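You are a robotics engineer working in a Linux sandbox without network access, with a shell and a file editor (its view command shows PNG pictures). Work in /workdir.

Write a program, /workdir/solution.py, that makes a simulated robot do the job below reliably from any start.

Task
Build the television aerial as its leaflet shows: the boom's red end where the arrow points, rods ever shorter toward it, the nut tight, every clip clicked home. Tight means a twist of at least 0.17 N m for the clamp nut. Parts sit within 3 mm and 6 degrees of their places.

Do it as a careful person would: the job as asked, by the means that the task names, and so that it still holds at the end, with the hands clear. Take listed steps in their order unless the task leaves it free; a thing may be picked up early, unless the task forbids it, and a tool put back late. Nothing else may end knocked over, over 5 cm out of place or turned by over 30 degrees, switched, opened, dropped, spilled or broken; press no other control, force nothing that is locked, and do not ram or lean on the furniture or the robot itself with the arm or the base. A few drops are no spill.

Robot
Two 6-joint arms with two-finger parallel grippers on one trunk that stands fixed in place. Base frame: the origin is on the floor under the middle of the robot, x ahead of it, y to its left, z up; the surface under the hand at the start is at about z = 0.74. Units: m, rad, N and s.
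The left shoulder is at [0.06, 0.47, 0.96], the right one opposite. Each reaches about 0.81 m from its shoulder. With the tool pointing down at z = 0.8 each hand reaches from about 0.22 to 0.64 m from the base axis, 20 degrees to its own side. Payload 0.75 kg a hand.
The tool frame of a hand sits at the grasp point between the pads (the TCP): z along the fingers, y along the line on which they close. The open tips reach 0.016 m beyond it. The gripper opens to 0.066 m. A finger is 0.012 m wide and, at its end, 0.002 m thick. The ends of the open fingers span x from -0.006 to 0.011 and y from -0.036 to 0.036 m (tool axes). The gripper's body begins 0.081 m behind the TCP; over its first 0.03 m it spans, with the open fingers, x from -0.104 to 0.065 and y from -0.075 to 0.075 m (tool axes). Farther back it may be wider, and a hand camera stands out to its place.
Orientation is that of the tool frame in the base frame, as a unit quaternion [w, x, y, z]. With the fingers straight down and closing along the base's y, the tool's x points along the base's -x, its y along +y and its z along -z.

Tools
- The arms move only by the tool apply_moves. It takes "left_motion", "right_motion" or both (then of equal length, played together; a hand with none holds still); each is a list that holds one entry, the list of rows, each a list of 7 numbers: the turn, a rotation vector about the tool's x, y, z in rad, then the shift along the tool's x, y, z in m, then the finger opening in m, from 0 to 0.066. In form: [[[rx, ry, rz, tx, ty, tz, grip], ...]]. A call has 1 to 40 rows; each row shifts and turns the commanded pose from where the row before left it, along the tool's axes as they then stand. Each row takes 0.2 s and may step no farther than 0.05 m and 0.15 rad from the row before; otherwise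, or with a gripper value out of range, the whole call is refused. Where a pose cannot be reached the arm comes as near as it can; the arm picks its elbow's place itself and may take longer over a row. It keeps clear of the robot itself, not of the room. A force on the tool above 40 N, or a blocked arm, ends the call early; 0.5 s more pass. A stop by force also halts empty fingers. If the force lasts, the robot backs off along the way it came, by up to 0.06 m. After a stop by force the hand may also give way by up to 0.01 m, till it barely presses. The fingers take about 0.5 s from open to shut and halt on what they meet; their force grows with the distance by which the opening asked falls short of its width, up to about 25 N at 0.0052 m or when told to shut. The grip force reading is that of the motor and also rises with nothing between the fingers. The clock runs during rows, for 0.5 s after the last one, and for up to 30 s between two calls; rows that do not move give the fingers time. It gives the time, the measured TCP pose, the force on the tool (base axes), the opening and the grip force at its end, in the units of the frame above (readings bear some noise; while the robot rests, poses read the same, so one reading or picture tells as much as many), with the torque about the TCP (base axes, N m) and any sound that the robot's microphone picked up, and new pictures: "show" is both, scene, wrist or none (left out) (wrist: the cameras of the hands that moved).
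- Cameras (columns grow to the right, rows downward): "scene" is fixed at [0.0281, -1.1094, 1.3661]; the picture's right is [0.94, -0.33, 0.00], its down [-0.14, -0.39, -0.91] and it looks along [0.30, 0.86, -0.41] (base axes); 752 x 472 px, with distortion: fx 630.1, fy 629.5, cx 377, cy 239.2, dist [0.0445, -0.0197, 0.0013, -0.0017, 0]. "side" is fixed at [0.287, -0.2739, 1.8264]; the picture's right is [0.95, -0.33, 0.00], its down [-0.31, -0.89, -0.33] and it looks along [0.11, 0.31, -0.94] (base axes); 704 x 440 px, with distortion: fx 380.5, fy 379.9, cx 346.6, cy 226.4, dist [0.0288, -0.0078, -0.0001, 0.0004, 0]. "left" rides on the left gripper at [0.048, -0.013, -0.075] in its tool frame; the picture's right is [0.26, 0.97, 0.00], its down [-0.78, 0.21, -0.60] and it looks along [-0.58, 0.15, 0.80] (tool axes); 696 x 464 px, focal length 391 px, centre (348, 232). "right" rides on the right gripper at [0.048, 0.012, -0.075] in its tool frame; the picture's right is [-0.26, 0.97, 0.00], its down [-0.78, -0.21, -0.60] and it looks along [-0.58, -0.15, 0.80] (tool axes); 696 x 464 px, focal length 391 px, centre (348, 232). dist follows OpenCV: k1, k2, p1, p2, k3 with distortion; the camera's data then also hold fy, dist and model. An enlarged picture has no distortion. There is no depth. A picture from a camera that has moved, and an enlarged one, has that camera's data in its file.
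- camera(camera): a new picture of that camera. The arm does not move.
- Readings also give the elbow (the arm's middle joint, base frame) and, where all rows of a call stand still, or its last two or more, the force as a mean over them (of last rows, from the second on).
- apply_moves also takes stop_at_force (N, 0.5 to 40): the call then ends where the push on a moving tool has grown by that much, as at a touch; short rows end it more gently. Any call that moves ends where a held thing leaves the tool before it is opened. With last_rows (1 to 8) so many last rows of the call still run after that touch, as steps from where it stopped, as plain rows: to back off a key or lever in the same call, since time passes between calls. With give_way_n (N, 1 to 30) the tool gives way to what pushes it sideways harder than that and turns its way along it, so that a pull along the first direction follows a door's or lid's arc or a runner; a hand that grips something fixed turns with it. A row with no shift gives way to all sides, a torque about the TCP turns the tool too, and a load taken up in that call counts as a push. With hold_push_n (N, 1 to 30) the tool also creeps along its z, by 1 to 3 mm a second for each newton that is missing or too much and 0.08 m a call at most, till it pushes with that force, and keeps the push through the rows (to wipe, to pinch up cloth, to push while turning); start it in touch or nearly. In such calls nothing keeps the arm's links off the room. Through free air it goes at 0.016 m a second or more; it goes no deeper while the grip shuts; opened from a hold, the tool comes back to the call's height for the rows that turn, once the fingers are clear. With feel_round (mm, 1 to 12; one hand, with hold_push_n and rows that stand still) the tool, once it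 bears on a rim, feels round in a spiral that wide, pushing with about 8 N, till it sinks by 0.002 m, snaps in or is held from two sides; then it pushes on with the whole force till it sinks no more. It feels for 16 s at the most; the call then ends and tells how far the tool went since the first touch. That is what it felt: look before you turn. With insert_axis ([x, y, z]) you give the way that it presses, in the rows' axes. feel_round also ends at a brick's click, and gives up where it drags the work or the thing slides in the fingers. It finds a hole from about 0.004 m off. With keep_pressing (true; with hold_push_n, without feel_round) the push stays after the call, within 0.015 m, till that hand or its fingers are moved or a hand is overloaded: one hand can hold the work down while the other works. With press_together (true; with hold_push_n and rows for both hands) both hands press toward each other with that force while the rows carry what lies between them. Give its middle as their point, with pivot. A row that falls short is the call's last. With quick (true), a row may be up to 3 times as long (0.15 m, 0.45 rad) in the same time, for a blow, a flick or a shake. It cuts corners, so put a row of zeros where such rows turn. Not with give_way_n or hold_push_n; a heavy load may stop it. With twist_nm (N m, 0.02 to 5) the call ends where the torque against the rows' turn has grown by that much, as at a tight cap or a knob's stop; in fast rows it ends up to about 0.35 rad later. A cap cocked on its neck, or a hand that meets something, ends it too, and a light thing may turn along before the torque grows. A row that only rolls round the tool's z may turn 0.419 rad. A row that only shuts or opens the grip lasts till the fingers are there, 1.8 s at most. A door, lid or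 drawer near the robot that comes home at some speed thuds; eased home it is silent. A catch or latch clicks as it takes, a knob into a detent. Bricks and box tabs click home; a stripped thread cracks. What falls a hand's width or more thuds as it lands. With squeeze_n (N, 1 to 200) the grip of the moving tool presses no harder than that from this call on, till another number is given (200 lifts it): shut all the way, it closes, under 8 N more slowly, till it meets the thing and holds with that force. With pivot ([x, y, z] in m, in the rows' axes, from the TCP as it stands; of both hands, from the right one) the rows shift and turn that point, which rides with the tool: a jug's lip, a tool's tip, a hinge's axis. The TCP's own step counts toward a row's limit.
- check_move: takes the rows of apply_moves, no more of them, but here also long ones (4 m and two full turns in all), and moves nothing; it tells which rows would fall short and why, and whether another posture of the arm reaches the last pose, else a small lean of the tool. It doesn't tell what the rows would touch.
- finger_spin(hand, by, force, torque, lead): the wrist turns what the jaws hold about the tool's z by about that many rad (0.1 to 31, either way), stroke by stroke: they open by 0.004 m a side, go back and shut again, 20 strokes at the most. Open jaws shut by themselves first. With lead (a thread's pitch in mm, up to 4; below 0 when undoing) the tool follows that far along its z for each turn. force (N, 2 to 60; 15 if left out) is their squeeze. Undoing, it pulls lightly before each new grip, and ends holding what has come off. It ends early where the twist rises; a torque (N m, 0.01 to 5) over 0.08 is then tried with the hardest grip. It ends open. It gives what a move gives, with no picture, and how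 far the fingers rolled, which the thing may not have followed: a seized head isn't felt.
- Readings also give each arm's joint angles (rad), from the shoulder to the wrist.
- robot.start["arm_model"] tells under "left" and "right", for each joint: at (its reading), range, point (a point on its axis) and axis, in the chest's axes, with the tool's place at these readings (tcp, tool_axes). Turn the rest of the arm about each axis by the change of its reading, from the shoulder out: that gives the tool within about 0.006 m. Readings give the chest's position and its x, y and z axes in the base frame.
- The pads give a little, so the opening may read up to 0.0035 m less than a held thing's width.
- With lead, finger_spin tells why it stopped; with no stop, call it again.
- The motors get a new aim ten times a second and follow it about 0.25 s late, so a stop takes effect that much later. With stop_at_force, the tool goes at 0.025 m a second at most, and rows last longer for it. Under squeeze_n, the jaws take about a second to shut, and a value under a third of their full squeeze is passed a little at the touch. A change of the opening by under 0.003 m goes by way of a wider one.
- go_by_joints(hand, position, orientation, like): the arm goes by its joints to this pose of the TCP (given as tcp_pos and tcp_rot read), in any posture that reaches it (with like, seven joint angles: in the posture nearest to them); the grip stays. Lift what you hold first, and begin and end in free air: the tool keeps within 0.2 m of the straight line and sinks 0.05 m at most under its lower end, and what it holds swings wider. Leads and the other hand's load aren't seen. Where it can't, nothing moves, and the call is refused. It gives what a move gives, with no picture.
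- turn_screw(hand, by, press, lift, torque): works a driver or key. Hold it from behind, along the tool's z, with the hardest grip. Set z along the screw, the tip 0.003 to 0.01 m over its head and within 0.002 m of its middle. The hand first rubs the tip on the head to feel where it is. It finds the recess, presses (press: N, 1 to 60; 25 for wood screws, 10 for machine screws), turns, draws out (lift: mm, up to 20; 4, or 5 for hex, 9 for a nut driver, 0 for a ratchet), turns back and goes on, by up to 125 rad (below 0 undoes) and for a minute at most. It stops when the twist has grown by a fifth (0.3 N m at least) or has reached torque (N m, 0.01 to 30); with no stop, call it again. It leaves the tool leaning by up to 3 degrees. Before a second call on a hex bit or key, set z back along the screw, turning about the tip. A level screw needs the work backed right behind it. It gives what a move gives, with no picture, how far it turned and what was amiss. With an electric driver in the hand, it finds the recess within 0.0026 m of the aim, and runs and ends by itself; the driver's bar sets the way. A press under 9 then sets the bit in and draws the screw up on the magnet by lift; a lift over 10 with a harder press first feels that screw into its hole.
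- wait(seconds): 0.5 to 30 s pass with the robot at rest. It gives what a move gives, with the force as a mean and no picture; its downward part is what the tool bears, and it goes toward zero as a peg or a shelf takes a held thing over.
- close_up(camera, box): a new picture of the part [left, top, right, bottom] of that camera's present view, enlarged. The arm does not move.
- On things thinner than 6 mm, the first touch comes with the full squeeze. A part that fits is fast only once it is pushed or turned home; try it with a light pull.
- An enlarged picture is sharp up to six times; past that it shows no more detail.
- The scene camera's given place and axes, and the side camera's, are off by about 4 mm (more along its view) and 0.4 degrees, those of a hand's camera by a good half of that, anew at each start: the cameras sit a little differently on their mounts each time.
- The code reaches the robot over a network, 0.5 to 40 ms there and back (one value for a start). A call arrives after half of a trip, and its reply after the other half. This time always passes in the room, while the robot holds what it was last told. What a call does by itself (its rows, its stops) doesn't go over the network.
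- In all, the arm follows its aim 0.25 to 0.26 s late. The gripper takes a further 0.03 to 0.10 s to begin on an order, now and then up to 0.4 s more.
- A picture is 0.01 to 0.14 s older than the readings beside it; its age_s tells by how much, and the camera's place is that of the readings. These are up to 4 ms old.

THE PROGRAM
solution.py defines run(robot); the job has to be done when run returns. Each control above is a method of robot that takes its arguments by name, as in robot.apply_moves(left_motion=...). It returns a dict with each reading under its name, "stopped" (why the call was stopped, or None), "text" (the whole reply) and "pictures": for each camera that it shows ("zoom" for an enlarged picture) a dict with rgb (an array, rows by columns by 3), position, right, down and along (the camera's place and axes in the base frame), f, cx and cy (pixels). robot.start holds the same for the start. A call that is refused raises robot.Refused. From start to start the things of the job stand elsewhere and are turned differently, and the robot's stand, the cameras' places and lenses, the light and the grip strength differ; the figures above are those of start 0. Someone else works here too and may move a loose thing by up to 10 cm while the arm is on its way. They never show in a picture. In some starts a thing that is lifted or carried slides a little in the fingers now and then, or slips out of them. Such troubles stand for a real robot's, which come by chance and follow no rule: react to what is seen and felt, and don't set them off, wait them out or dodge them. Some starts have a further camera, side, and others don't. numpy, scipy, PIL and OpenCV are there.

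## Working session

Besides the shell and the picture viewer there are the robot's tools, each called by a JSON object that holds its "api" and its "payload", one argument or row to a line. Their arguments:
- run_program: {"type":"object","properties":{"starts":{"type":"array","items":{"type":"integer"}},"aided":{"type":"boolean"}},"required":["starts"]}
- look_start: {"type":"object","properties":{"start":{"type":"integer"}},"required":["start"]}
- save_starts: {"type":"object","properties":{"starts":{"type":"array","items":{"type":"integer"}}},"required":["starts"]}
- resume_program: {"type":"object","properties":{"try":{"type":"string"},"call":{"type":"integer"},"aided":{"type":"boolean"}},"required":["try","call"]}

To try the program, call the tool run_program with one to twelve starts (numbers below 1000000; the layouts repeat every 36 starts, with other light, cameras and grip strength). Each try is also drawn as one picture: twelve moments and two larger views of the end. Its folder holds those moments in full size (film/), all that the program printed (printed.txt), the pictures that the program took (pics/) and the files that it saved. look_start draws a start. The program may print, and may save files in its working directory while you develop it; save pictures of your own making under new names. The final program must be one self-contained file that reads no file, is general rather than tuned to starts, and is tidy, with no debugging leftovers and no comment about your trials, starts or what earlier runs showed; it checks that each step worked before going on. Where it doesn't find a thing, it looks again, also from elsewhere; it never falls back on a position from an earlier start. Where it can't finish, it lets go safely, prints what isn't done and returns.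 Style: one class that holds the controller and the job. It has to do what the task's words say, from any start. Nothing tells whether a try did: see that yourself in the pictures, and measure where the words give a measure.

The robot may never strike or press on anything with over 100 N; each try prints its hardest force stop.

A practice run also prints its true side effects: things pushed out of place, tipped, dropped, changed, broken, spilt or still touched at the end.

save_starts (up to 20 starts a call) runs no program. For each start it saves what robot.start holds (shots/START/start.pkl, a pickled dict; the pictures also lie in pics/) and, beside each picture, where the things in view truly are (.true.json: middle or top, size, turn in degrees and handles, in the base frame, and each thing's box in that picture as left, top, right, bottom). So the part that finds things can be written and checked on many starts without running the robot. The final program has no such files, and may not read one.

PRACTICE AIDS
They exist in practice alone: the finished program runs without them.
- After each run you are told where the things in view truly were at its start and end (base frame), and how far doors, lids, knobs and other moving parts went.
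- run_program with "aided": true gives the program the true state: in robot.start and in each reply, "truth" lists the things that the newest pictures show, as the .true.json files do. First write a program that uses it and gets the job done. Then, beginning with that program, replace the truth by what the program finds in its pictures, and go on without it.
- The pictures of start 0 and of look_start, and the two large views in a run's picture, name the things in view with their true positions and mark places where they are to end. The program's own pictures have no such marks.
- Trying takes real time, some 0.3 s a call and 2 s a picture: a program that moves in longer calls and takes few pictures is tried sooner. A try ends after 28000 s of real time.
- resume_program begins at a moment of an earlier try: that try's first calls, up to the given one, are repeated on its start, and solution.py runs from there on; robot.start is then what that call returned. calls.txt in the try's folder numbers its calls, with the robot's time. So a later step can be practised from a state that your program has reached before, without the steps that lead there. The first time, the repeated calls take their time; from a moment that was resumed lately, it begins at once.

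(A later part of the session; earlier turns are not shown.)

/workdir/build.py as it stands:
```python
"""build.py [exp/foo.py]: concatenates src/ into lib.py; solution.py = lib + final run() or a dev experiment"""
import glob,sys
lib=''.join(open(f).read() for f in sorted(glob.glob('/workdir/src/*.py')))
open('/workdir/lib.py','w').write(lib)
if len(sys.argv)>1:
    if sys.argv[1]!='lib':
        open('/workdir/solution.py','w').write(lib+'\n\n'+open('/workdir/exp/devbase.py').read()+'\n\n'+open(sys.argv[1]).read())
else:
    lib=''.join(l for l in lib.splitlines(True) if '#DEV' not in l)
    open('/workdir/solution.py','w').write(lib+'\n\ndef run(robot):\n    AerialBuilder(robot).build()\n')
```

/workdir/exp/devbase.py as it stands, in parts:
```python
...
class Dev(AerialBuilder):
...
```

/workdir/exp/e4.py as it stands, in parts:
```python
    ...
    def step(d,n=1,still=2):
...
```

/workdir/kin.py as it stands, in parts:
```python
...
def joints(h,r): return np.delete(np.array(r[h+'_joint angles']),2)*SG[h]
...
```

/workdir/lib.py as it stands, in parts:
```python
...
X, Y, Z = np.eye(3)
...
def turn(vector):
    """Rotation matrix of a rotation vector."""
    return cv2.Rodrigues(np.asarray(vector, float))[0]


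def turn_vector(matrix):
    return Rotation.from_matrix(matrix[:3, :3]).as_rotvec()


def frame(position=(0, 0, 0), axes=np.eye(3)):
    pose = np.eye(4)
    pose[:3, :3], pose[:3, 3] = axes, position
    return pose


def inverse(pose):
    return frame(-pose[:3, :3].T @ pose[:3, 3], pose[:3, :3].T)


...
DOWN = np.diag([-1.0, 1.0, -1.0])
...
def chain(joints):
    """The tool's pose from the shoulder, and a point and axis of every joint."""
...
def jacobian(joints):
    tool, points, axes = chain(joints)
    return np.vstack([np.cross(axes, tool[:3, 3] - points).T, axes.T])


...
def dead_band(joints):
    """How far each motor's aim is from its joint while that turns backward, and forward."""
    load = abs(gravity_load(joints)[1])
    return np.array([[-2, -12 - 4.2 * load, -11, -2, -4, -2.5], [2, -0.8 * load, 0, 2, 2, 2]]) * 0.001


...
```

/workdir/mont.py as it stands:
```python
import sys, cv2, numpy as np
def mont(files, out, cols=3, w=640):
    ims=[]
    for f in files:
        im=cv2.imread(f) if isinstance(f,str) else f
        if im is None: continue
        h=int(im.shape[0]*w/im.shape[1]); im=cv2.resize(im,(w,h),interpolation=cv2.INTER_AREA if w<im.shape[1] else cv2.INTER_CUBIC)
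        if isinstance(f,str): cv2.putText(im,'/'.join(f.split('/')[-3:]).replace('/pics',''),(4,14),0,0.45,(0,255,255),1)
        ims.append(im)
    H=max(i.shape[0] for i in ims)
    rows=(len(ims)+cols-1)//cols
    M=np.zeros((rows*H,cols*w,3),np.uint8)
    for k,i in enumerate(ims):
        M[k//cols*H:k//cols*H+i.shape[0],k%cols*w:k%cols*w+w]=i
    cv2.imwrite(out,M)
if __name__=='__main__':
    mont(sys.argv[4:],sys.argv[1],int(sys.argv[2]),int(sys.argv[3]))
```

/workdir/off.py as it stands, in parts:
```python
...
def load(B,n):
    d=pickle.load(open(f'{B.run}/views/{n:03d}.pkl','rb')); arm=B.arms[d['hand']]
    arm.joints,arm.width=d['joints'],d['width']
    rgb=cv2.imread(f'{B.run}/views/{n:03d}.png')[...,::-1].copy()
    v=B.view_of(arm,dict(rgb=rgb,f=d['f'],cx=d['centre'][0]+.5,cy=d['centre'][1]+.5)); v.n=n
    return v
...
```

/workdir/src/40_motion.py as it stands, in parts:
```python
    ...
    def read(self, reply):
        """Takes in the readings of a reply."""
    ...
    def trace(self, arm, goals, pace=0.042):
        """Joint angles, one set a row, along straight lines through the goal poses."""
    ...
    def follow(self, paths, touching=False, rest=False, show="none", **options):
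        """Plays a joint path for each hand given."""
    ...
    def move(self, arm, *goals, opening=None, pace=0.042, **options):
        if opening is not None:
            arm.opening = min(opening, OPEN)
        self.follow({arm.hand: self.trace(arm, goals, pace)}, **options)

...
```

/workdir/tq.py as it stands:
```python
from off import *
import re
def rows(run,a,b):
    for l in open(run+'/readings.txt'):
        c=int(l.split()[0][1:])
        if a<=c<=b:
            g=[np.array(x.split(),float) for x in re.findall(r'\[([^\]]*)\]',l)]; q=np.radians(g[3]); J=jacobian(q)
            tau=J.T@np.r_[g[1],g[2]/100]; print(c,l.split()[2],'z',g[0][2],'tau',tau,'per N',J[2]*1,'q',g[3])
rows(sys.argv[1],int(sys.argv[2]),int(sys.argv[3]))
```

```bash
cd /workdir; export OMP_NUM_THREADS=1; python3 build.py lib; awk '$1>="c331" && $1<="c347" && length($1)==4' runs/036_start6/readings.txt | cut -c1-200; sed -n 320,360p runs/036_start6/log.txt | grep foot | cut -c1-150; cat off.py | head -40
```

```text
c331 815.0 l [420.7 -49.2 842.7] F [-1.1 -0.5  4. ] T [24. 17. 18.] q [-63.8  55.   49.1  29.9  60.7 108.5] w 10.6 33
c333 817.1 l [421.8 -48.7 834.5] F [-4.   7.1  3.8] T [ 8. 10.  7.] q [-63.7  55.5  49.8  30.4  59.5 107.6] w 10.6 33
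c335 818.8 l [422.  -48.6 832.8] F [-6.4 15.1  3.7] T [-25. -18. -17.] q [-63.5  55.8  49.3  29.5  59.7 107.9] w 10.6 34
c337 820.5 l [422.1 -48.6 832.5] F [ 4.7 -2.7  7.3] T [-25. -35. -26.] q [-63.5  55.8  49.4  29.6  59.6 107.6] w 10.6 33
c339 822.4 l [421.9 -48.4 832.7] F [ 11.1 -14.2  11.5] T [ 27. -27.   4.] q [-63.4  55.7  49.4  29.2  59.6 107.7] w 10.6 33
c341 824.3 l [422.2 -48.2 832.8] F [  9.9 -10.   11.5] T [ 26. -36.   3.] q [-63.1  55.6  49.4  28.2  59.5 108. ] w 10.6 33
c343 826.2 l [421.9 -47.9 832.9] F [10.8 -5.5 11.1] T [-12. -49. -18.] q [-62.9  55.4  49.6  27.2  59.3 107.9] w 10.6 33
c345 828.2 l [422.3 -47.7 832.9] F [ 15.2 -13.6  14.7] T [ 15. -50.  -6.] q [-62.7  55.3  49.6  26.8  59.2 107.9] w 10.6 33
c347 830.5 l [421.7 -48.6 860.3] F [ 3.5 -6.4 -5.5] T [-34.   0. -11.] q [-63.7  53.5  48.7  29.7  62.  108.5] w 10.6 33
[810.6 c326]  f170 track foot v [127] 0.63 of 914 [ 1.   1.4 -1.  -4.   4.7  3.4]
[812.0 c328]  f172 track foot v [127, 128] 0.59 of 893 [ 0.4 -0.3  0.7 -2.5 -1.   0.9]
[813.6 c330]  f174 track foot v [128, 129] 0.60 of 903 [-0.3 -0.4 -0.1 -1.1  0.9 -0.5]
[815.0 c332]  f176 track foot v [129, 130] 0.57 of 908 [-0.1  0.3 -0.3 -0.2 -0.2  0.3]
[817.1 c334]  f178 track foot v [130, 131] 0.59 of 879 [ 0.3 -0.1  0.7 -3.7  0.1 -0.9]
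[818.8 c336]  f180 track foot v [131, 132] 0.60 of 886 [-0.1  0.3 -0.2  0.2  1.7  0.9]
[820.5 c338]  f182 track foot v [132, 133] 0.60 of 887 [ 0.1 -0.1  0.  -1.4 -0.   0.3]
[822.4 c340]  f184 track foot v [133, 134] 0.59 of 894 [-0.1  0.   0.1  0.5 -1.1 -0.2]
[824.3 c342]  f186 track foot v [134, 135] 0.59 of 890 [ 0.2 -0.1  0.2 -1.5  0.8  3.5]
[826.2 c344]  f188 track foot v [135, 136] 0.59 of 899 [-0.1 -0.1 -0.8  1.5 -4.9  2.4]
[828.2 c346]  f190 track foot v [136, 137] 0.58 of 915 [ 0.6 -0.   0.2 -1.7 -2.1  3.5]
"""offline helper: load dev views, states and fits.  python3 off.py RUN f1 f2 ... draws fits (vN = plain view) to tmp/m.png"""
import pickle, numpy as np, cv2, sys, glob, time, os
import lib; from lib import *
from mont import mont
np.set_printoptions(precision=2, suppress=True, linewidth=200)
class Off(AerialBuilder):
    def say(self,*a): print(*[('%.3g' % x if isinstance(x, float) else x) for x in a])
    def note(self,what,part,found,step): print(what,part.name,found.met.round(),found.shown.round(),step*1e3)
def rundir(run): return run if os.path.isdir(str(run)) else sorted(glob.glob(f'/workdir/runs/{run}*'))[0]
def builder(run,state=None):
    run=rundir(run); B=Off.__new__(Off); B.parts=make_parts(); B.fixtures=make_fixtures(); B.run=run
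    S=pickle.load(open(f'{run}/states/{state}.pkl' if state else f'{run}/state.pkl','rb'))
    for n,d in S.pop('parts').items(): vars(B.parts[n]).update(d)
    for n,p in S.pop('fixtures',{}).items(): B.fixtures[n].pose=p if isinstance(p,np.ndarray) else None
    vars(B).update(S)
    for a in B.arms.values(): a.held=B.parts[a.held] if a.held else None
    return B
def load(B,n):
    d=pickle.load(open(f'{B.run}/views/{n:03d}.pkl','rb')); arm=B.arms[d['hand']]
    arm.joints,arm.width=d['joints'],d['width']
    rgb=cv2.imread(f'{B.run}/views/{n:03d}.png')[...,::-1].copy()
    v=B.view_of(arm,dict(rgb=rgb,f=d['f'],cx=d['centre'][0]+.5,cy=d['centre'][1]+.5)); v.n=n
    return v
def draw(B,v,bodies,occ=(),g=.8,scale=1,im=None,col=(0,255,0)):
    if im is None:
        im=(255*(v.rgb[...,::-1]/255.)**g).astype(np.uint8).copy()
        if scale!=1: im=cv2.resize(im,None,fx=scale,fy=scale,interpolation=cv2.INTER_CUBIC)
    for sh,po in bodies:
        o=B.outline(sh,po,v,5/scale); o=pick(o,~B.hidden(v,o.world,list(bodies)+list(occ)+v.blockers))
        for p,r in zip((o.pixels+.5)*scale-.5,o.rim): cv2.circle(im,tuple(int(x) for x in np.round(p*16)),10,col if r else (255,255,0),-1,cv2.LINE_AA,4)
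    return im
def getfit(B,k):
    what,name,poses,last,found=pickle.load(open(f'{B.run}/fits/{k}.pkl','rb'))
    for n,(p,f) in poses.items(): B.parts[n].pose,B.parts[n].fitting=p,f
    part=B.parts[name]; return what,part,last,found
def showfit(B,k,scale=1,crop=False):
    what,part,last,found=getfit(B,k); v=load(B,last[1][-1])
    if part.pose is None: part.pose=found.pose
    im=draw(B,v,[(B.whole_shape(part),found.seen[-1])],B.bodies(*B.family(part)),scale=scale)
    if crop:
```

```bash
cd /workdir; export OMP_NUM_THREADS=1; python3 tq.py runs/036_start6 331 347 | cut -c1-130; python3 - <<'E'
import json,glob
for t in json.load(open(glob.glob('shots/0/pics/*side.true.json')[0])) if True else []:
    print(t if isinstance(t,str) else (t.get('name'), t.get('middle') or t.get('top'), t.get('size')))
E
cat exp/e9.py | head -30; cat build.py
```

```text
331 l z 842.7 tau [-0.58 -2.22 -1.1   0.06  0.12 -0.04] per N [-0.   -0.63 -0.35  0.08 -0.04  0.  ] q [-63.8  55.   49.1  29.9  60
333 l z 834.5 tau [ 0.5  -1.23  0.82 -0.    1.5  -0.02] per N [-0.   -0.63 -0.35  0.08 -0.04 -0.  ] q [-63.7  55.5  49.8  30.4  59
335 l z 832.8 tau [ 1.86 -0.51  2.49  0.18  2.66  0.03] per N [-0.   -0.63 -0.35  0.08 -0.04  0.  ] q [-63.5  55.8  49.3  29.5  59
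337 l z 832.5 tau [ 1.24 -5.56 -4.05  1.41 -1.42  0.12] per N [-0.   -0.63 -0.35  0.08 -0.04 -0.  ] q [-63.5  55.8  49.4  29.6  59
339 l z 832.7 tau [ 0.8  -9.41 -8.29  2.2  -3.46  0.12] per N [-0.   -0.63 -0.35  0.08 -0.04  0.  ] q [-63.4  55.7  49.4  29.2  59
341 l z 832.8 tau [ 1.65 -8.91 -7.29  2.25 -2.68  0.13] per N [-0.   -0.63 -0.35  0.08 -0.04  0.  ] q [-63.1  55.6  49.4  28.2  59
343 l z 832.9 tau [ 3.52 -8.6  -6.67  2.54 -2.33  0.14] per N [-0.   -0.63 -0.35  0.08 -0.04 -0.  ] q [-62.9  55.4  49.6  27.2  59
345 l z 832.9 tau [  3.04 -11.83 -10.02   3.1   -3.97   0.17] per N [-0.   -0.63 -0.35  0.07 -0.04 -0.  ] q [-62.7  55.3  49.6  26
347 l z 860.3 tau [-0.56  2.41 -0.06 -0.41 -1.47 -0.08] per N [-0.   -0.63 -0.35  0.09 -0.04  0.  ] q [-63.7  53.5  48.7  29.7  62
time_s
things
def run(robot):
    B=Dev(robot,'/workdir/runs/031_start0/states/35.pkl'); P=B.parts; a=B.arms['right']; fit=B.fitting; vs=[]
    try:
        k=P['bracket']; p=B.plan(k,[at(.42,-.38,k.pose[2,3],d) for d in (88,45,0)]); B.take(k,p); B.set_down(p.arm,p.goal)
        for n in ('bracket','low reflector','high reflector'):
            k=P[n]
            p=B.plan(k,B.seats(k),True)
            if p is None: B.say('no plan',n,k.pose); break
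            B.say('plan',n,p.cost,p.arm.hand,(p.goal@p.grip.tool)[:3,2]); a=p.arm
            fit,vs=B.offer(k,p); B.fitting=fit
            B.steer(a,fit,k.entry+.006,vs); B.save(n+' above'); B.heard=''
            for i in range(4):
                g=B.over_seat(a,fit,0); B.move(a,shifted(g,.0035*Z),pace=.002,touching=True); m=B.sight(a,fit,vs)
                if m[2]<k.entry-.0015: break
                B.steer(a,fit,k.entry+.006,vs)
            for h,F in ((0,0),(0,2),(0,4),(0,6),(0,8),(0,11)):
                if B.heard: break
                B.bear(a,shifted(g,h*Z),F); B.say('bear',h,F); B.sight(a,fit,vs)
            if not B.heard: return B.save()
            let_go(B,k,a,fit)
    except Exception: B.say(traceback.format_exc()); B.save()
"""build.py [exp/foo.py]: concatenates src/ into lib.py; solution.py = lib + final run() or a dev experiment"""
import glob,sys
lib=''.join(open(f).read() for f in sorted(glob.glob('/workdir/src/*.py')))
open('/workdir/lib.py','w').write(lib)
if len(sys.argv)>1:
    if sys.argv[1]!='lib':
        open('/workdir/solution.py','w').write(lib+'\n\n'+open('/workdir/exp/devbase.py').read()+'\n\n'+open(sys.argv[1]).read())
else:
    lib=''.join(l for l in lib.splitlines(True) if '#DEV' not in l)
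    open('/workdir/solution.py','w').write(lib+'\n\ndef run(robot):\n    AerialBuilder(robot).build()\n')
```

```bash
cd /workdir; python3 - <<'E'
import json,glob
for t in json.load(open(glob.glob('shots/0/pics/*side.true.json')[0]))['things']:
    print(t['name'], t.get('middle') or t.get('top'), t.get('size'))
E
```

```text
aerial foot None [0.18, 0.114, 0.088]
aerial boom None [0.442, 0.015, 0.015]
washer None [0.012, 0.012, 0.002]
balun board None [0.024, 0.028, 0.016]
clamp nut None [0.022, 0.022, 0.016]
gain knob None [0.022, 0.022, 0.016]
brown director None [0.012, 0.156, 0.021]
red director None [0.012, 0.149, 0.021]
orange director None [0.012, 0.142, 0.021]
yellow director None [0.012, 0.135, 0.021]
green director None [0.012, 0.128, 0.021]
blue director None [0.012, 0.121, 0.021]
purple director None [0.012, 0.114, 0.021]
grey director None [0.012, 0.107, 0.021]
folded dipole None [0.039, 0.164, 0.02]
dipole cover None [0.039, 0.043, 0.021]
```

```bash
cd /workdir; python3 - <<'E'
import json,glob
for t in json.load(open(glob.glob('shots/0/pics/*side.true.json')[0]))['things']:
    print({k:v for k,v in t.items() if k not in('box','size')})
E
```

```text
{'name': 'aerial foot', 'centre': [0.565, 0.042, 0.784], 'yaw': 86.0, 'tilt': 0, 'foot_top_z': [0.74, 0.828]}
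{'name': 'aerial boom', 'centre': [0.315, 0.055, 0.763], 'yaw': -88.0, 'tilt': 0, 'foot_top_z': [0.756, 0.771]}
{'name': 'washer', 'centre': [0.335, -0.278, 0.757], 'yaw': -90.0, 'tilt': 0, 'foot_top_z': [0.756, 0.758]}
{'name': 'balun board', 'centre': [0.313, -0.242, 0.756], 'yaw': -56.0, 'tilt': 0, 'foot_top_z': [0.748, 0.764]}
{'name': 'clamp nut', 'centre': [0.491, -0.288, 0.756], 'yaw': 9.0, 'tilt': 0, 'foot_top_z': [0.748, 0.764]}
{'name': 'gain knob', 'centre': [0.298, -0.356, 0.756], 'yaw': 52.0, 'tilt': 0, 'foot_top_z': [0.748, 0.764]}
{'name': 'brown director', 'centre': [0.512, 0.383, 0.758], 'yaw': 14.0, 'tilt': 0, 'foot_top_z': [0.748, 0.769]}
{'name': 'red director', 'centre': [0.377, 0.239, 0.75], 'yaw': 0.0, 'tilt': 0, 'foot_top_z': [0.74, 0.761]}
{'name': 'orange director', 'centre': [0.712, 0.349, 0.75], 'yaw': 117.0, 'tilt': 0, 'foot_top_z': [0.74, 0.761]}
{'name': 'yellow director', 'centre': [0.336, 0.475, 0.758], 'yaw': 174.0, 'tilt': 0, 'foot_top_z': [0.748, 0.769]}
{'name': 'green director', 'centre': [0.454, 0.423, 0.758], 'yaw': 10.0, 'tilt': 0, 'foot_top_z': [0.748, 0.769]}
{'name': 'blue director', 'centre': [0.676, 0.458, 0.75], 'yaw': 78.0, 'tilt': 0, 'foot_top_z': [0.74, 0.761]}
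{'name': 'purple director', 'centre': [0.378, 0.398, 0.758], 'yaw': 0.0, 'tilt': 0, 'foot_top_z': [0.748, 0.769]}
{'name': 'grey director', 'centre': [0.585, 0.237, 0.75], 'yaw': -8.0, 'tilt': 0, 'foot_top_z': [0.74, 0.761]}
{'name': 'folded dipole', 'centre': [0.581, -0.12, 0.75], 'yaw': 85.0, 'tilt': 0, 'foot_top_z': [0.74, 0.76]}
{'name': 'dipole cover', 'centre': [0.368, -0.367, 0.758], 'yaw': -60.0, 'tilt': 0, 'foot_top_z': [0.748, 0.769]}
```

```bash
cd /workdir; cat > exp/e10.py <<'E'
def run(robot):
    B=Dev(robot); a=B.arms['left']; out=[]
    def rec(tag):
        r=B.reply; J=jacobian(a.joints); tau=J.T@np.r_[r['left_ft_force'],r['left_wrist_torque']]
        out.append((tag,a.joints.copy(),aim.copy(),tau,np.array(r['left_ft_force']),a.tool[:3,3].copy()))
    B.follow({'right':B.trace(B.arms['right'],[frame([0.3,-0.45,1.02],DOWN)])})
    for lean in (0.5,0.0):
        R=turn(Y*-lean)@DOWN
        B.move(a,frame([.42,.03,.9],R),frame([.42,.03,.79],R),opening=0,rest=True)
        # find the table
        z=.79
        while True:
            z-=.004; B.move(a,frame([.42,.03,z],R),touching=True)
            if a.tool[2,3]-z>0.005 or z<.735: break
        q0=a.joints.copy(); J=jacobian(q0)
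        base=q0+(-8*Z@J[:3])/np.array([130,265,400,100,120,50.])
        def go(q,tag):
            global aim
            cur=a.joints+a.slack; step=inverse(chain(cur)[0])@chain(q)[0]
            row=[*map(float,turn_vector(step)),*map(float,step[:3,3]),0.0]; still=[0.]*7
            B.read(robot.apply_moves(left_motion=[[row,still,still,still]],show='none')); a.slack=q-a.joints; aim=q; rec(tag)
        go(base,'base')
        for j in range(6):
            for d in (.01,.02,.03,0,-.01,-.02,-.03,0):
                go(base+np.eye(6)[j]*d*(0.5 if j in(1,2) else 1),(j,d))
        B.move(a,frame([.42,.03,.9],R),rest=True)
    pickle.dump(out,open('out.pkl','wb'))
E
python3 build.py exp/e10.py
```

```text
(no output)
```

{"api": "run_program", "payload": {
  "starts": [0]
}}

```text
start 0: the program ran to its end; ended at 153 s after 114 calls; force stops 0; side effects: none; picture: runs/037_start0/film.png
truly, at the start (base frame, m): aerial foot middle [0.565, 0.042, 0.784], turned 86.0 degrees; aerial boom middle [0.315, 0.055, 0.763], turned -88.0 degrees; washer middle [0.335, -0.278, 0.757], turned -90.0 degrees; balun board middle [0.313, -0.242, 0.756], turned -56.0 degrees; clamp nut middle [0.491, -0.288, 0.756], turned 9.0 degrees; gain knob middle [0.298, -0.356, 0.756], turned 52.0 degrees; brown director middle [0.512, 0.383, 0.758], turned 14.0 degrees; red director middle [0.377, 0.239, 0.75], turned 0.0 degrees; orange director middle [0.712, 0.349, 0.75], turned 117.0 degrees; yellow director middle [0.336, 0.475, 0.758], turned 174.0 degrees; green director middle [0.454, 0.423, 0.758], turned 10.0 degrees; blue director middle [0.676, 0.458, 0.75], turned 78.0 degrees; purple director middle [0.378, 0.398, 0.758], turned 0.0 degrees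; grey director middle [0.585, 0.237, 0.75], turned -8.0 degrees; folded dipole middle [0.581, -0.12, 0.75], turned 85.0 degrees; dipole cover middle [0.368, -0.367, 0.758], turned -60.0 degrees
truly, at the end (base frame, m): aerial foot middle [0.565, 0.042, 0.784], turned 86.0 degrees; aerial boom middle [0.315, 0.055, 0.763], turned -88.0 degrees; washer middle [0.335, -0.278, 0.757], turned -90.0 degrees; balun board middle [0.313, -0.242, 0.756], turned -56.0 degrees; clamp nut middle [0.491, -0.288, 0.756], turned 9.0 degrees; gain knob middle [0.298, -0.356, 0.756], turned 52.0 degrees; brown director middle [0.512, 0.383, 0.758], turned 14.0 degrees; red director middle [0.377, 0.239, 0.75], turned 0.0 degrees; orange director middle [0.712, 0.349, 0.75], turned 117.0 degrees; yellow director middle [0.336, 0.475, 0.758], turned 174.0 degrees; green director middle [0.454, 0.423, 0.758], turned 10.0 degrees; blue director middle [0.676, 0.458, 0.75], turned 78.0 degrees; purple director middle [0.378, 0.398, 0.758], turned 0.0 degrees; grey director middle [0.585, 0.237, 0.75], turned -8.0 degrees; folded dipole middle [0.581, -0.12, 0.75], turned 85.0 degrees; dipole cover middle [0.368, -0.367, 0.758], turned -60.0 degrees
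```

```bash
cd /workdir; export OMP_NUM_THREADS=1; python3 - <<'E'
import pickle,numpy as np
np.set_printoptions(precision=2,suppress=True,linewidth=200)
o=pickle.load(open('runs/037_start0/out.pkl','rb'))
for half in (o[:49],o[49:]):
    q=np.array([x[1] for x in half]); aim=np.array([x[2] for x in half]); tau=np.array([x[3] for x in half]); F=np.array([x[4] for x in half]); p=np.array([x[5] for x in half])
    e=aim-q
    print('q0',np.degrees(q[0]))
    for j in range(6):
        A=np.c_[e[:,j],np.ones(len(e))]; k,res,*_=np.linalg.lstsq(A,-tau[:,j],rcond=None); print(j,'K',k,'rms',np.sqrt(res/len(e)),'range e',e[:,j].min()*1e3,e[:,j].max()*1e3)
for x in o[:49]: print(x[0],(x[2]-x[1])*1e3,x[3],x[4],x[5]*1e3)
E
```

```text
q0 [-59.03  47.74  75.12  34.2   47.38 -80.21]
0 K [96.78  0.09] rms [0.54] range e -8.615073400575657 1.0655388552922584
1 K [77.82  1.29] rms [0.86] range e -30.752413018415027 -0.5153490679280504
2 K [272.79  -0.13] rms [1.64] range e -6.73812602713908 5.929903597736708
3 K [20.41  0.07] rms [0.22] range e -13.577844951119467 6.112561963397378
4 K [97.22  0.02] rms [0.91] range e -12.140510165125406 10.015098180996219
5 K [1.37 0.  ] rms [0.04] range e -12.00000000000001 6.000000000000005
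q0 [-50.72  59.19  51.62   0.11  68.69 -50.88]
0 K [159.23   0.02] rms [0.32] range e -23.32676405150891 24.880747587539553
1 K [211.54   5.1 ] rms [2.27] range e -2.2919824238882835 33.65551952956069
2 K [87.45  3.9 ] rms [2.85] range e -1.994413253445959 21.309677920945514
3 K [51.62  0.14] rms [0.2] range e -19.105359575390036 13.962804177626984
4 K [69.4   0.41] rms [1.57] range e -27.031096695140366 14.07491033117192
5 K [9.43 0.02] rms [0.05] range e -12.00000000000001 8.000000000000007
base [-0.02 -0.75  0.9  -7.61  4.98  0.  ] [-0.76 -1.87 -0.79  0.15 -0.02  0.09] [-1.6  0.1  3.6] [419.88  30.9  779.57]
(0, 0.01) [ 0.53 -4.12  0.85 -2.68 -0.99 -5.  ] [-0.55 -1.53 -0.39  0.1   0.32  0.06] [-1.8  0.5  3.5] [422.87  35.91 777.24]
(0, 0.02) [ 0.29 -5.43  1.35 -0.84 -0.92 -7.  ] [-0.32 -1.39 -0.09  0.01  0.49 -0.  ] [-2.2  1.5  3.5] [427.02  39.64 776.52]
(0, 0.03) [ 1.07 -5.93  2.72 -0.77 -4.21 -4.  ] [ 0.93  0.73  4.02 -0.44  2.56  0.02] [-8.6 12.7  3.4] [431.05  43.37 776.61]
(0, 0) [-5.37 -5.68  1.09 -0.72 -1.96 -4.  ] [ 0.19 -0.24  0.87 -0.05  0.68  0.01] [-2.4  3.5  1.7] [420.69  34.74 776.29]
(0, -0.01) [ -8.62  -5.79   1.08   3.45  -1.83 -11.  ] [ 0.99  0.05  1.84 -0.04  1.43  0.02] [-3.2  6.7  2.4] [417.2   32.2  775.94]
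(0, -0.02) [-5.09 -7.11  1.35 -0.72 -1.94 -2.  ] [ 1.15 -1.    0.01  0.18  0.41 -0.04] [0.3 3.  2.4] [411.7   27.66 775.57]
(0, -0.03) [-4.43 -6.69 -3.29 -7.87  1.12  1.  ] [-0.15 -2.42 -2.67  0.46 -0.81 -0.02] [ 3.4 -5.3  2.8] [407.23  24.79 774.96]
(0, 0) [-0.58 -7.43 -1.88 -2.78 -2.06 -4.  ] [ 0.48  0.16  2.41 -0.28  1.6  -0.01] [-5.5  8.2  2.7] [418.18  34.23 774.57]
(1, 0.01) [-0.73 -2.62 -1.94 -2.79 -2.05 -4.  ] [-0.03 -0.75  0.2  -0.05  0.6  -0.01] [-1.5  1.3  2.5] [418.21  34.33 774.45]
(1, 0.02) [-1.17 -2.74 -1.91 -2.89 -2.05 -2.  ] [ 0.25 -0.35  2.4  -0.47  1.61 -0.07] [-6.6  9.   3.9] [417.93  35.3  771.61]
(1, 0.03) [-0.81 -0.52 -1.96 -7.81 -2.11  3.  ] [-0.33 -2.31 -1.32  0.19  0.02 -0.01] [-0.1 -1.2  4.3] [418.13  35.77 770.39]
(1, 0) [ -1.02 -16.18  -0.66  -2.72  -4.4   -2.  ] [ 0.13  0.49  1.63 -0.18  0.98  0.04] [-3.4  4.6  1. ] [417.65  35.9  770.02]
(1, -0.01) [ -0.82 -21.02   0.5   -0.71  -6.32  -4.  ] [ 0.88  1.16  1.89 -0.27  0.94 -0.04] [-2.1  5.1 -0.4] [417.47  35.79 770.29]
(1, -0.02) [ -0.98 -25.94   2.97  -3.82  -6.04   1.  ] [-0.46 -0.23 -1.99  0.18 -1.18 -0.04] [ 4.3 -7.  -1.9] [418.4   35.13 771.28]
(1, -0.03) [ -0.87 -30.75   3.14  -3.83  -5.97   3.  ] [-0.06  1.29  0.6  -0.08 -0.24  0.07] [ 0.1  0.3 -2.7] [418.4   34.99 771.43]
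(1, 0) [ -0.96 -15.56   1.12  -2.86  -1.07  -2.  ] [-0.43 -0.86 -1.77  0.29 -0.79  0.02] [ 2.9 -5.1  0. ] [418.13  34.6  770.93]
(2, 0.01) [ -0.99 -15.71   5.93  -3.83  -2.15  -2.  ] [-0.46 -1.13 -1.87  0.17 -1.04 -0.03] [ 2.6 -4.4  0.2] [418.18  34.92 770.85]
(2, 0.02) [ -0.89 -15.66   4.07  -0.83  -2.05  -2.  ] [-0.52 -0.47 -1.49  0.17 -1.07  0.01] [ 2.4 -4.1 -1.1] [416.55  36.82 768.67]
(2, 0.03) [ -0.56 -15.89  -1.05  -2.73  -1.01  -2.  ] [-0.48 -1.25 -2.54  0.3  -1.2  -0.01] [ 4.3 -7.  -0.1] [414.85  39.58 765.76]
(2, 0) [ -1.02 -15.71  -5.92  -2.86  -1.05   0.  ] [ 0.79  2.09  3.79 -0.54  1.81 -0.01] [-6.   9.9 -0.3] [416.89  36.71 768.8 ]
(2, -0.01) [ -0.96 -15.65  -6.74  -2.88  -3.93   0.  ] [ 1.06  1.38  2.54 -0.28  1.28 -0.04] [-3.3  7.2 -0.2] [417.53  36.02 770.02]
(2, -0.02) [ -0.77 -16.16   1.65  -2.72  -9.16  -4.  ] [ 0.73  0.14  1.51 -0.16  1.22 -0.04] [-2.7  5.   1.9] [419.57  33.14 773.6 ]
(2, -0.03) [ -0.81 -15.51  -1.8   -2.84  -9.    -2.  ] [ 1.21  1.    3.02 -0.33  1.91 -0.02] [-4.8  9.2  1.6] [419.94  32.57 774.43]
(2, 0) [ -1.14 -15.96   4.7   -3.81  -2.24  -2.  ] [-0.26 -1.3  -2.13  0.28 -1.18 -0.01] [ 3.4 -4.7  0.2] [418.89  33.93 771.82]
(3, 0.01) [ -1.13 -15.7    3.11   6.11  -2.04  -5.  ] [-0.56 -0.86 -1.77  0.1  -0.93 -0.09] [ 2.5 -5.  -0.2] [418.64  34.31 771.5 ]
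(3, 0.02) [ -1.06 -15.69   1.09   2.13  -1.05  -5.  ] [-0.37 -0.23 -0.03 -0.19 -0.22 -0.07] [-1.   0.5  0.2] [420.08  35.01 771.89]
(3, 0.03) [ -1.9  -15.8    1.02   3.4   -0.91  -2.  ] [-0.37 -0.63 -0.74 -0.   -0.42 -0.02] [ 0.5 -1.5  0.5] [421.54  35.51 772.43]
(3, 0) [ -1.96 -16.01   0.93  -5.59  -1.91  -2.  ] [-0.09 -0.51 -0.95  0.22 -0.46  0.03] [ 1.7 -2.3  0. ] [418.81  35.32 770.81]
(3, -0.01) [ -2.01 -16.07   0.81 -13.58  -1.98   3.  ] [-0.02 -0.08  0.43  0.01  0.12  0.07] [-1.3  2.1  0.5] [418.55  35.35 770.6 ]
(3, -0.02) [ -1.82 -16.01   0.88  -6.55  -1.92  -2.  ] [-0.38 -0.68 -1.61  0.33 -0.9   0.07] [ 2.8 -4.4 -0.5] [416.28  34.81 769.49]
(3, -0.03) [ -1.23 -15.89  -0.17  -9.86  -1.19   3.  ] [-0.44 -1.13 -2.07  0.39 -1.02  0.07] [ 3.3 -5.3  0.1] [415.01  34.58 768.82]
(3, 0) [ -2.02 -16.11  -2.3   -3.56   0.96   3.  ] [-0.63 -0.75 -1.89  0.12 -1.   -0.04] [ 3.  -5.8 -0.5] [418.08  35.69 769.69]
(4, 0.01) [ -2.28 -16.15  -2.28  -3.62   3.95   0.  ] [ 0.88  1.04  2.2  -0.2   1.06  0.02] [-3.1  6.7  0.1] [417.99  37.17 769.62]
(4, 0.02) [ -1.85 -16.21  -2.13  -5.55   6.14   0.  ] [ 0.65  0.85  1.77 -0.21  0.8   0.  ] [-2.6  5.4  0. ] [417.82  38.56 769.69]
(4, 0.03) [ -1.9  -15.98  -2.26  -5.54   9.96   1.  ] [-0.19 -0.54 -1.61  0.15 -1.13 -0.03] [ 3.1 -4.  -1.1] [417.64  39.8  769.74]
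(4, 0) [ -2.15 -16.17  -2.38  -2.57  -6.09  -4.  ] [ 0.5   0.45  1.07 -0.03  0.91  0.01] [-1.3  2.5  0.7] [417.77  37.14 769.5 ]
(4, -0.01) [ -2.22 -15.93  -1.94  -0.67  -8.88  -5.  ] [-0.12  0.69  1.6  -0.24  1.08  0.03] [-3.3  3.3  0.8] [417.88  35.53 769.7 ]
(4, -0.02) [ -2.36 -16.13   0.61   1.38 -12.14  -7.  ] [ 0.44  1.06  2.18 -0.22  1.47  0.  ] [-3.5  5.   0.7] [418.32  33.48 770.28]
(4, -0.03) [ -2.02 -16.16   0.67  -7.56  -6.05   0.  ] [ 0.2  -0.55 -0.24  0.09  0.28 -0.01] [ 0.3 -0.3  1.4] [419.79  30.39 771.1 ]
(4, 0) [ -2.11 -16.23   0.74  -2.59  10.02   0.  ] [-0.25 -1.23 -1.89  0.17 -1.11 -0.07] [ 2.7 -3.8  0.2] [418.8   33.04 770.56]
(5, 0.01) [ -2.38 -16.03  -0.04  -5.69  -0.93   6.  ] [-0.79 -0.5  -1.22  0.02 -0.76 -0.02] [ 1.3 -3.9 -0.4] [418.86  35.57 770.53]
(5, 0.02) [ -2.29 -15.94  -0.06  -5.67  -0.97   6.  ] [ 0.75  1.11  1.62 -0.21  0.62 -0.05] [-1.8  4.6 -0.9] [418.83  35.53 770.57]
(5, 0.03) [ -2.35 -15.94  -0.12  -5.67  -1.02   5.  ] [ 0.98  0.64  1.16 -0.03  0.52 -0.01] [-0.8  4.1 -0.3] [418.84  35.58 770.55]
(5, 0) [ -2.2  -16.08  -0.19  -3.62  -1.    -2.  ] [-0.1  -0.64 -1.89  0.23 -0.9  -0.06] [ 4.  -5.7 -0.7] [418.48  35.52 770.31]
(5, -0.01) [ -1.94 -16.06  -0.3   -0.54  -2.05 -12.  ] [-0.09 -0.07  0.15  0.04 -0.09  0.08] [-0.6  1.1  0.1] [417.93  35.59 770.07]
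(5, -0.02) [ -1.97 -16.07  -0.31  -3.55  -2.06  -6.  ] [-0.06  0.2  -0.49  0.04 -0.45  0.01] [ 1.5 -1.9 -1.2] [418.32  35.68 770.27]
(5, -0.03) [ -1.97 -16.07  -0.31  -3.55  -2.06  -4.  ] [-0.45 -0.2  -0.1   0.03 -0.09  0.05] [-0.7 -0.2  0.3] [418.32  35.68 770.27]
(5, 0) [ -1.91 -16.07  -0.25  -3.55  -2.01   1.  ] [ 0.22  0.3   0.67 -0.03  0.43  0.01] [-1.   1.8  0.2] [418.31  35.63 770.28]
```

```bash
cd /workdir; export OMP_NUM_THREADS=1; python3 - <<'E'
import pickle,numpy as np
from lib import *
np.set_printoptions(precision=1,suppress=True,linewidth=200)
o=pickle.load(open('runs/037_start0/out.pkl','rb'))
for x in o[49:90]:
    J=jacobian(x[1]); t=J[:3].T@x[4]; print(x[0],(x[2]-x[1])*1e3,'tF',t,'tT',(x[3]-t)*10,x[4],x[5]*1e3)
print(jacobian(o[49][1])[:3]*100, dead_band(o[49][1])*1e3)
E
```

```text
base [ 0.2 16.9  6.4 -1.9 -0.   0. ] tF [-0.1 -6.  -1.6 -0.   1.3 -0. ] tT [-0.3 -0.8 -0.8  0.4 -0.8  0.3] [-4.2  4.9 12.8] [421.3  28.8 756.3]
(0, 0.01) [ 8.4 16.9  6.4  3.1 -0.  -1. ] tF [-1.2 -6.6 -2.1 -0.4  1.1 -0. ] tT [-0.1 -1.5 -1.5 -0.4 -1.5  0.1] [-5.3  3.1 13.7] [421.4  28.9 756.3]
(0, 0.02) [17.6 14.4 12.   6.9 -5.2 -1. ] tF [-2.5 -4.   1.3 -0.8  3.2 -0. ] tT [-0.4 -3.1 -3.1  0.  -3.1  0.4] [-13.4   9.5  12.6] [421.3  28.6 756.4]
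(0, 0.03) [24.9 13.4 12.5 14.  -5.1  2. ] tF [-3.9 -9.  -5.3 -1.3 -0.9 -0. ] tT [ 0.5  2.2  2.2 -0.8  2.2 -0.5] [-2.6 -7.7 14.3] [421.5  28.8 756. ]
(0, 0) [-1.6 15.  10.5  3.1 -4.9  2. ] tF [ 0.6 -9.4 -5.7  0.2 -1.   0. ] tT [ 0.1  2.5  2.5 -1.7  2.5 -0.1] [ 3.9 -3.1 14.8] [421.4  29.  756.3]
(0, -0.01) [-9.6 18.7  3.4 -2.9  2.1  0. ] tF [  1.5 -10.1  -6.7   0.5  -1.7  -0. ] tT [ 0.4  3.6  3.6 -1.4  3.6 -0.4] [ 7.4 -5.  14.6] [421.3  29.  756.4]
(0, -0.02) [-17.   18.7   3.3  -9.    3.    0. ] tF [ 3.  -7.9 -3.6  1.   0.3  0. ] tT [ 0.4 -2.  -2.  -1.1 -2.  -0.4] [ 3.2  4.4 14.3] [421.1  28.7 756.4]
(0, -0.03) [-23.3  18.8   3.3 -19.1   2.9   0. ] tF [ 3.8 -6.9 -2.7  1.3  0.7 -0. ] tT [ 0.1 -1.7 -1.7 -0.9 -1.7 -0.1] [ 2.8  7.  13.4] [421.   28.5 756.5]
(0, 0) [ 2.2 18.2  4.8 -6.9  1.8  0. ] tF [-0.5 -5.5 -1.9 -0.2  0.8 -0. ] tT [-0.  -2.1 -2.1 -0.  -2.1 -0. ] [-3.4  2.7 11.2] [421.3  28.6 756.6]
(1, 0.01) [ 2.2 23.1  4.8 -6.9  1.8  0. ] tF [  0.3 -10.5  -6.8   0.1  -1.6   0. ] tT [-0.4  3.9  3.9  0.2  3.9  0.4] [ 5.5 -5.8 15.6] [421.3  28.6 756.5]
(1, 0.02) [ 0.2 28.7  3.4 -1.9  2.1 -1. ] tF [ -0.7 -11.5  -7.4  -0.2  -1.7  -0. ] tT [-0.3  3.7  3.7 -0.2  3.7  0.3] [ 4.3 -7.1 17.2] [421.2  28.9 756.4]
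(1, 0.03) [ 0.2 33.7  3.2 -1.9  3.  -1. ] tF [  0.2 -13.3  -8.6   0.1  -2.   -0. ] tT [ 0.   4.5  4.5 -0.8  4.5 -0. ] [ 6.3 -7.2 19.9] [421.3  28.8 756.4]
(1, 0) [ 0.3 18.1  4.8 -1.9  1.8 -1. ] tF [-0.6 -9.8 -6.1 -0.2 -1.3 -0. ] tT [ 0.2  3.   3.  -0.2  3.  -0.2] [ 3.1 -5.4 15. ] [421.4  28.7 756.5]
(1, -0.01) [ 0.3  8.2 13.5 -1.9 -7.  -1. ] tF [-0.2 -3.4  1.7 -0.1  3.3  0. ] tT [-0.1 -3.2 -3.2  0.  -3.2  0.1] [-10.7  12.6  11.9] [421.3  28.8 756.2]
(1, -0.02) [-0.1  2.7 15.3 -0.  -9.  -3. ] tF [-0.2 -3.7 -0.4 -0.1  1.4 -0. ] tT [-0.2 -0.8 -0.8  0.1 -0.8  0.2] [-4.7  5.3  9.1] [421.2  28.7 756.4]
(1, -0.03) [-0.1 -2.3 15.3 -0.  -9.  -3. ] tF [-0.4 -6.9 -4.8 -0.1 -1.4  0. ] tT [-0.2  3.   3.  -0.1  3.   0.2] [ 3.8 -5.8  9.6] [421.2  28.7 756.4]
(1, 0) [-0.2 13.1 13.6 -0.1 -6.9 -3. ] tF [  0.3 -12.2  -9.    0.1  -2.9  -0. ] tT [ 0.   4.7  4.7 -1.7  4.7 -0. ] [  9.6 -10.8  16.3] [421.3  28.7 756.1]
(2, 0.01) [-0.1 15.  15.3 -0.  -4.1 -3. ] tF [ -0.1 -10.9  -7.7  -0.   -2.3  -0. ] tT [ 0.1  3.2  3.2 -0.4  3.2 -0.1] [ 7.1 -8.9 15.1] [421.2  28.7 756.3]
(2, 0.02) [ 0.2 16.9 16.4 -1.9 -0.  -1. ] tF [  0.1 -12.6 -10.    0.   -3.7   0. ] tT [ 0.1  3.8  3.8 -1.9  3.8 -0.1] [ 11.6 -14.   15.6] [421.3  28.8 756.3]
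(2, 0.03) [ 0.3 16.9 21.3 -1.9 -0.1 -1. ] tF [ -0.4 -11.6  -9.2  -0.1  -3.4   0. ] tT [ 0.3  3.4  3.4 -0.9  3.4 -0.3] [ 10.1 -13.4  14.4] [421.3  28.8 756.3]
(2, 0) [-0.1 16.9  6.3 -0.  -0.1 -1. ] tF [-0.4 -7.9 -4.9 -0.1 -0.9 -0. ] tT [-0.1  0.6  0.6 -0.5  0.6  0.1] [ 2.4 -4.  12.2] [421.2  28.7 756.3]
(2, -0.01) [-0.1 15.   5.4 -0.  -4.  -1. ] tF [-0.3 -8.2 -4.5 -0.1 -0.5  0. ] tT [ 0.2  2.9  2.9 -1.6  2.9 -0.2] [ 1.  -2.1 13.5] [421.2  28.7 756.3]
(2, -0.02) [ 0.3 13.5  2.8 -1.9 -6.9 -1. ] tF [ 0.2 -2.6  2.7  0.1  3.9 -0. ] tT [ 0.1 -2.8 -2.8 -1.4 -2.8 -0.1] [-12.   15.2  11.5] [421.2  28.9 756.1]
(2, -0.03) [ 0.4 13.2 -1.4 -1.9 -7.  -1. ] tF [ 0.7 -6.3 -1.9  0.2  1.2 -0. ] tT [-0.1  2.3  2.3 -0.8  2.3  0.1] [-3.   5.5 13.3] [421.3  28.7 756.2]
(2, 0) [ 0.3 15.  10.4 -1.9 -4.  -1. ] tF [ -0.4 -12.1  -8.9  -0.1  -2.9   0. ] tT [ 0.5  4.9  4.9 -1.8  4.9 -0.5] [  8.5 -11.5  16.1] [421.3  28.8 756.3]
(3, 0.01) [ 1.8 14.4 12.   4.9 -5.1  0. ] tF [-0.4 -6.8 -2.  -0.1  1.3  0. ] tT [ 0.2 -1.9 -1.9 -2.1 -1.9 -0.2] [-4.6  4.6 14.2] [421.2  28.5 756.4]
(3, 0.02) [ 2.2 14.4 12.  13.1 -5.1 -3. ] tF [-1.3 -8.1 -3.3 -0.4  0.6 -0. ] tT [ 1.   0.1  0.1 -2.6  0.1 -1. ] [-3.9  1.1 15.3] [421.3  28.6 756.4]
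(3, 0.03) [ 6.3 15.  10.5 12.8 -4.  -1. ] tF [ -1.  -11.6  -8.   -0.2  -2.2  -0. ] tT [ 0.7  4.5  4.5 -2.8  4.5 -0.6] [ 5.7 -9.7 16.4] [420.9  28.4 756.4]
(3, 0) [ 1.7 16.9  6.4 -5.1  0.  -3. ] tF [  0.1 -12.2  -9.3   0.   -3.2  -0. ] tT [-0.8  3.8  3.8  0.1  3.8  0.8] [ 10.3 -12.4  15.6] [421.1  28.7 756.3]
(3, -0.01) [-0.5 16.9  6.4 -8.2 -0.  -3. ] tF [ 0.3 -9.4 -5.   0.1 -0.4 -0. ] tT [-0.6  2.2  2.2  0.3  2.2  0.6] [ 1.6 -1.  15.8] [421.1  28.7 756.3]
(3, -0.02) [-4.2 13.1 13.4 -8.1 -7.  -3. ] tF [ 0.6 -8.1 -4.1  0.2 -0.1 -0. ] tT [-0.2  3.   3.   0.7  3.   0.2] [ 1.   0.4 14.1] [421.3  28.8 756.1]
(3, -0.03) [ -5.   13.4  12.7 -16.   -6.9  -3. ] tF [ 1.5 -9.6 -5.5  0.4 -0.7 -0. ] tT [-1.   3.4  3.4  0.5  3.4  1. ] [ 4.3 -1.1 15.5] [421.3  29.  756.1]
(3, 0) [-3.6 13.1 13.5  9.1 -7.  -3. ] tF [-0.  -7.7 -3.6 -0.   0.1  0. ] tT [ 0.7  0.7  0.7 -2.4  0.7 -0.7] [-0.5  0.6 13.7] [421.4  28.9 756.1]
(4, 0.01) [-2.5 13.5 12.7  6.9  3.1 -3. ] tF [ 0.1 -9.6 -6.8  0.  -2.   0. ] tT [ 1.6  1.1  1.1 -1.9  1.1 -1.6] [ 6.5 -7.6 13.3] [421.2  28.9 756.1]
(4, 0.02) [-1.3 13.3 13.4  2.2 12.8  2. ] tF [ 0.2 -6.8 -3.9  0.  -0.5  0. ] tT [ 0.6 -4.2 -4.2 -1.5 -4.2 -0.6] [ 1.9 -1.9 10.9] [421.4  28.9 756.2]
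(4, 0.03) [-0.5 13.4 13.7 -0.2 14.1  2. ] tF [-0.2 -7.5 -5.6 -0.1 -1.9 -0. ] tT [ 1.  -4.1 -4.1 -1.7 -4.1 -1. ] [ 5.7 -7.5  9.8] [420.3  30.2 756.3]
(4, 0) [ -0.5  13.3  13.5  -0.2 -14.1   0. ] tF [  0.1 -10.   -6.4   0.   -1.4  -0. ] tT [ 1.1  4.3  4.3 -2.4  4.3 -1.1] [ 4.7 -5.5 14.9] [420.5  29.9 756.2]
(4, -0.01) [ -0.4  17.2   5.4  -0.1 -15.1   0. ] tF [ -0.  -10.3  -5.2  -0.   -0.1  -0. ] tT [-0.1  4.2  4.2 -1.   4.2  0.1] [ 0.4 -0.5 17.9] [420.6  29.8 756.2]
(4, -0.02) [ -0.5  18.7   3.1  -0.2 -22.2   0. ] tF [  0.6 -12.7  -6.2   0.2   0.   -0. ] tT [-0.4  6.4  6.4 -1.8  6.4  0.4] [ 0.6  0.9 22.5] [420.7  29.8 756.3]
(4, -0.03) [ -0.4  20.4  -1.4  -0.1 -27.   -5. ] tF [  0.2 -13.4  -6.4   0.1   0.2  -0. ] tT [-0.3  8.7  8.7 -1.6  8.7  0.3] [-0.3  1.  23.8] [420.6  29.7 756. ]
(4, 0) [-0.4 21.5 -2.  -0.1  1.9 -5. ] tF [  0.  -10.8  -7.2   0.   -1.8   0. ] tT [-0.1  4.6  4.6 -2.   4.6  0.1] [ 5.8 -7.  15.8] [420.5  29.8 756.5]
[[ 44.1 -12.9 -19.4  14.4 -12.6  -0. ]
 [ 36.1  15.8  23.7  11.8  15.5  -0. ]
 [ -0.  -57.  -28.2   0.   -0.2   0. ]] [[ -2.  -51.4 -11.   -2.   -4.   -2.5]
 [  2.   -7.5   0.    2.    2.    2. ]]
```

```bash
cd /workdir; grep -h "torques\|stroke" runs/036_start{0,6,14,17}/log.txt runs/035*/log.txt | cut -c1-220; grep -n "TROUBLE\|DONE\|shift\|seat " runs/036_start14/log.txt | cut -c1-150
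```

```text
[545.2 c212] stroke 5.39 0.0692 False 20.9
[575.0 c220] stroke 5.4 0.0782 False 19.4
[604.6 c228] stroke 5.4 0.0513 False 19.4
[632.7 c236] stroke 5.39 0.11 False 19.4
[661.2 c244] stroke 5.39 0.0801 False 19.4
[690.3 c254] stroke 5.39 0.0792 False 19.4
[723.8 c264] stroke 5.23 -0.119 True 19.4
[765.0 c292] torques [26.  26.9 24.  31.  29.  30.  16.  32.  19.1 24.  11.  16.9 22.  22.  18.9 16.9 11.9 -4.   4.   1. ]
[358.8 c136] stroke 5.39 0.0493 False 20.1
[388.7 c146] stroke 5.39 0.0108 False 20.1
[451.2 c156] stroke 5.39 0.0328 False 20.5
[480.7 c165] stroke 5.39 0.0395 False 20.9
[515.3 c175] stroke 5.39 -0.0105 False 20.5
[547.9 c185] stroke 5.39 0.00964 False 19.4
[580.1 c195] stroke 5.38 0.171 True 19.4
[615.4 c216] torques [16.  19.  17.  18.  23.1 17.1 19.  22.1 18.9 23.1 29.1 25.1 27.1 31.1 32. ]
[504.5 c200] stroke 5.39 0.0896 False 20.9
[535.0 c210] stroke 5.39 0.0302 False 19.4
[564.0 c220] stroke 5.39 0.0289 False 19.4
[593.0 c230] stroke 5.39 0.031 False 19.4
[619.3 c238] stroke 5.39 0.0613 False 19.4
[645.6 c246] stroke 5.39 0.0616 False 19.4
[670.6 c254] stroke 5.38 0.141 False 19.4
[693.4 c264] stroke 0.295 -0.0593 True 19.6
[726.7 c291] torques [11.6  6.7  3.7  0.2 14.9  2.1 25.  26.2 23.2 29.  29.8 17.1 30.3 29.3  5.1 29.5 29.4  4.1 33.5 30.1]
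[281.0 c6] stroke 5.39 0.0797 False 20.7
[307.2 c14] stroke 5.39 0.0615 False 20.9
[333.7 c22] stroke 5.39 0.089 False 20.5
[364.7 c32] stroke 5.39 0.0883 False 19.3
[390.6 c40] stroke 5.39 0.0509 False 19.3
[422.6 c50] stroke 5.39 -0.00679 False 19.4
[448.9 c59] stroke 5.37 0.279 True 19.4
[467.7 c70] torques [18.2 17.2 15.3 20.3 33.8]
28:[40.6 c15] shift boom left 29.1 [330.   33.7 759.2] 90.2
40:[110.6 c29] shift low reflector right 4.1 [ 278.9 -116.5  738.5] 0.2
52:[169.3 c44] shift cover right 5.49 [ 554.2 -190.6  746.5] 60.2
64:[203.4 c59] shift balun right 0.942 [ 429.5 -291.   746.5] -89.8
75:[231.5 c72] shift knob right 5.25 [ 404.3 -216.1  746.5] 120
85:[265.1 c84] shift nut right 1.54 [ 354.5 -291.3  746.5] 120
95:[287.2 c96] shift foot left 2.91 [425.  -30.  738.5] 85
108:[322.0 c110] shift knob right 6.11 [503.8 -90.7 738.5] 0.2
111:[334.2 c113] TROUBLE the knob is not where it was
114:[349.7 c118] seat knob right 3.43 [ 25.1   2.4 -96.8]
149:[397.4 c144] DONE knob
151:[397.4 c144] seat boom right 1.75 [  0.9  13.  -99.1]
173:[428.3 c162] DONE boom
175:[428.3 c162] seat washer right 2.2 [  1.4  12.8 -99.2]
194:[456.4 c177] DONE washer
196:[456.4 c177] seat nut right 0.763 [ 12.1   5.1 -99.1]
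218:[489.1 c195] DONE nut
259:[732.4 c295] TROUBLE the foot is not where it was
263:[752.7 c301] seat red director left 8.39 [ 48.3 -10.7 -86.9]
417:[883.9 c408] TROUBLE the red director cannot be brought over its seat
420:[901.7 c415] seat red director left 7.36 [ 48.7 -13.1 -86.4]
651:[1084.6 c578] TROUBLE the red director does not go home
654:[1098.0 c584] seat red director left 6.86 [ 46.5 -15.8 -87.1]
903:[1290.0 c761] TROUBLE the red director does not go home
906:[1303.2 c767] seat red director left 5.42 [ 35.5 -15.3 -92.2]
1061:[1437.2 c881] TROUBLE the red director does not go home
```

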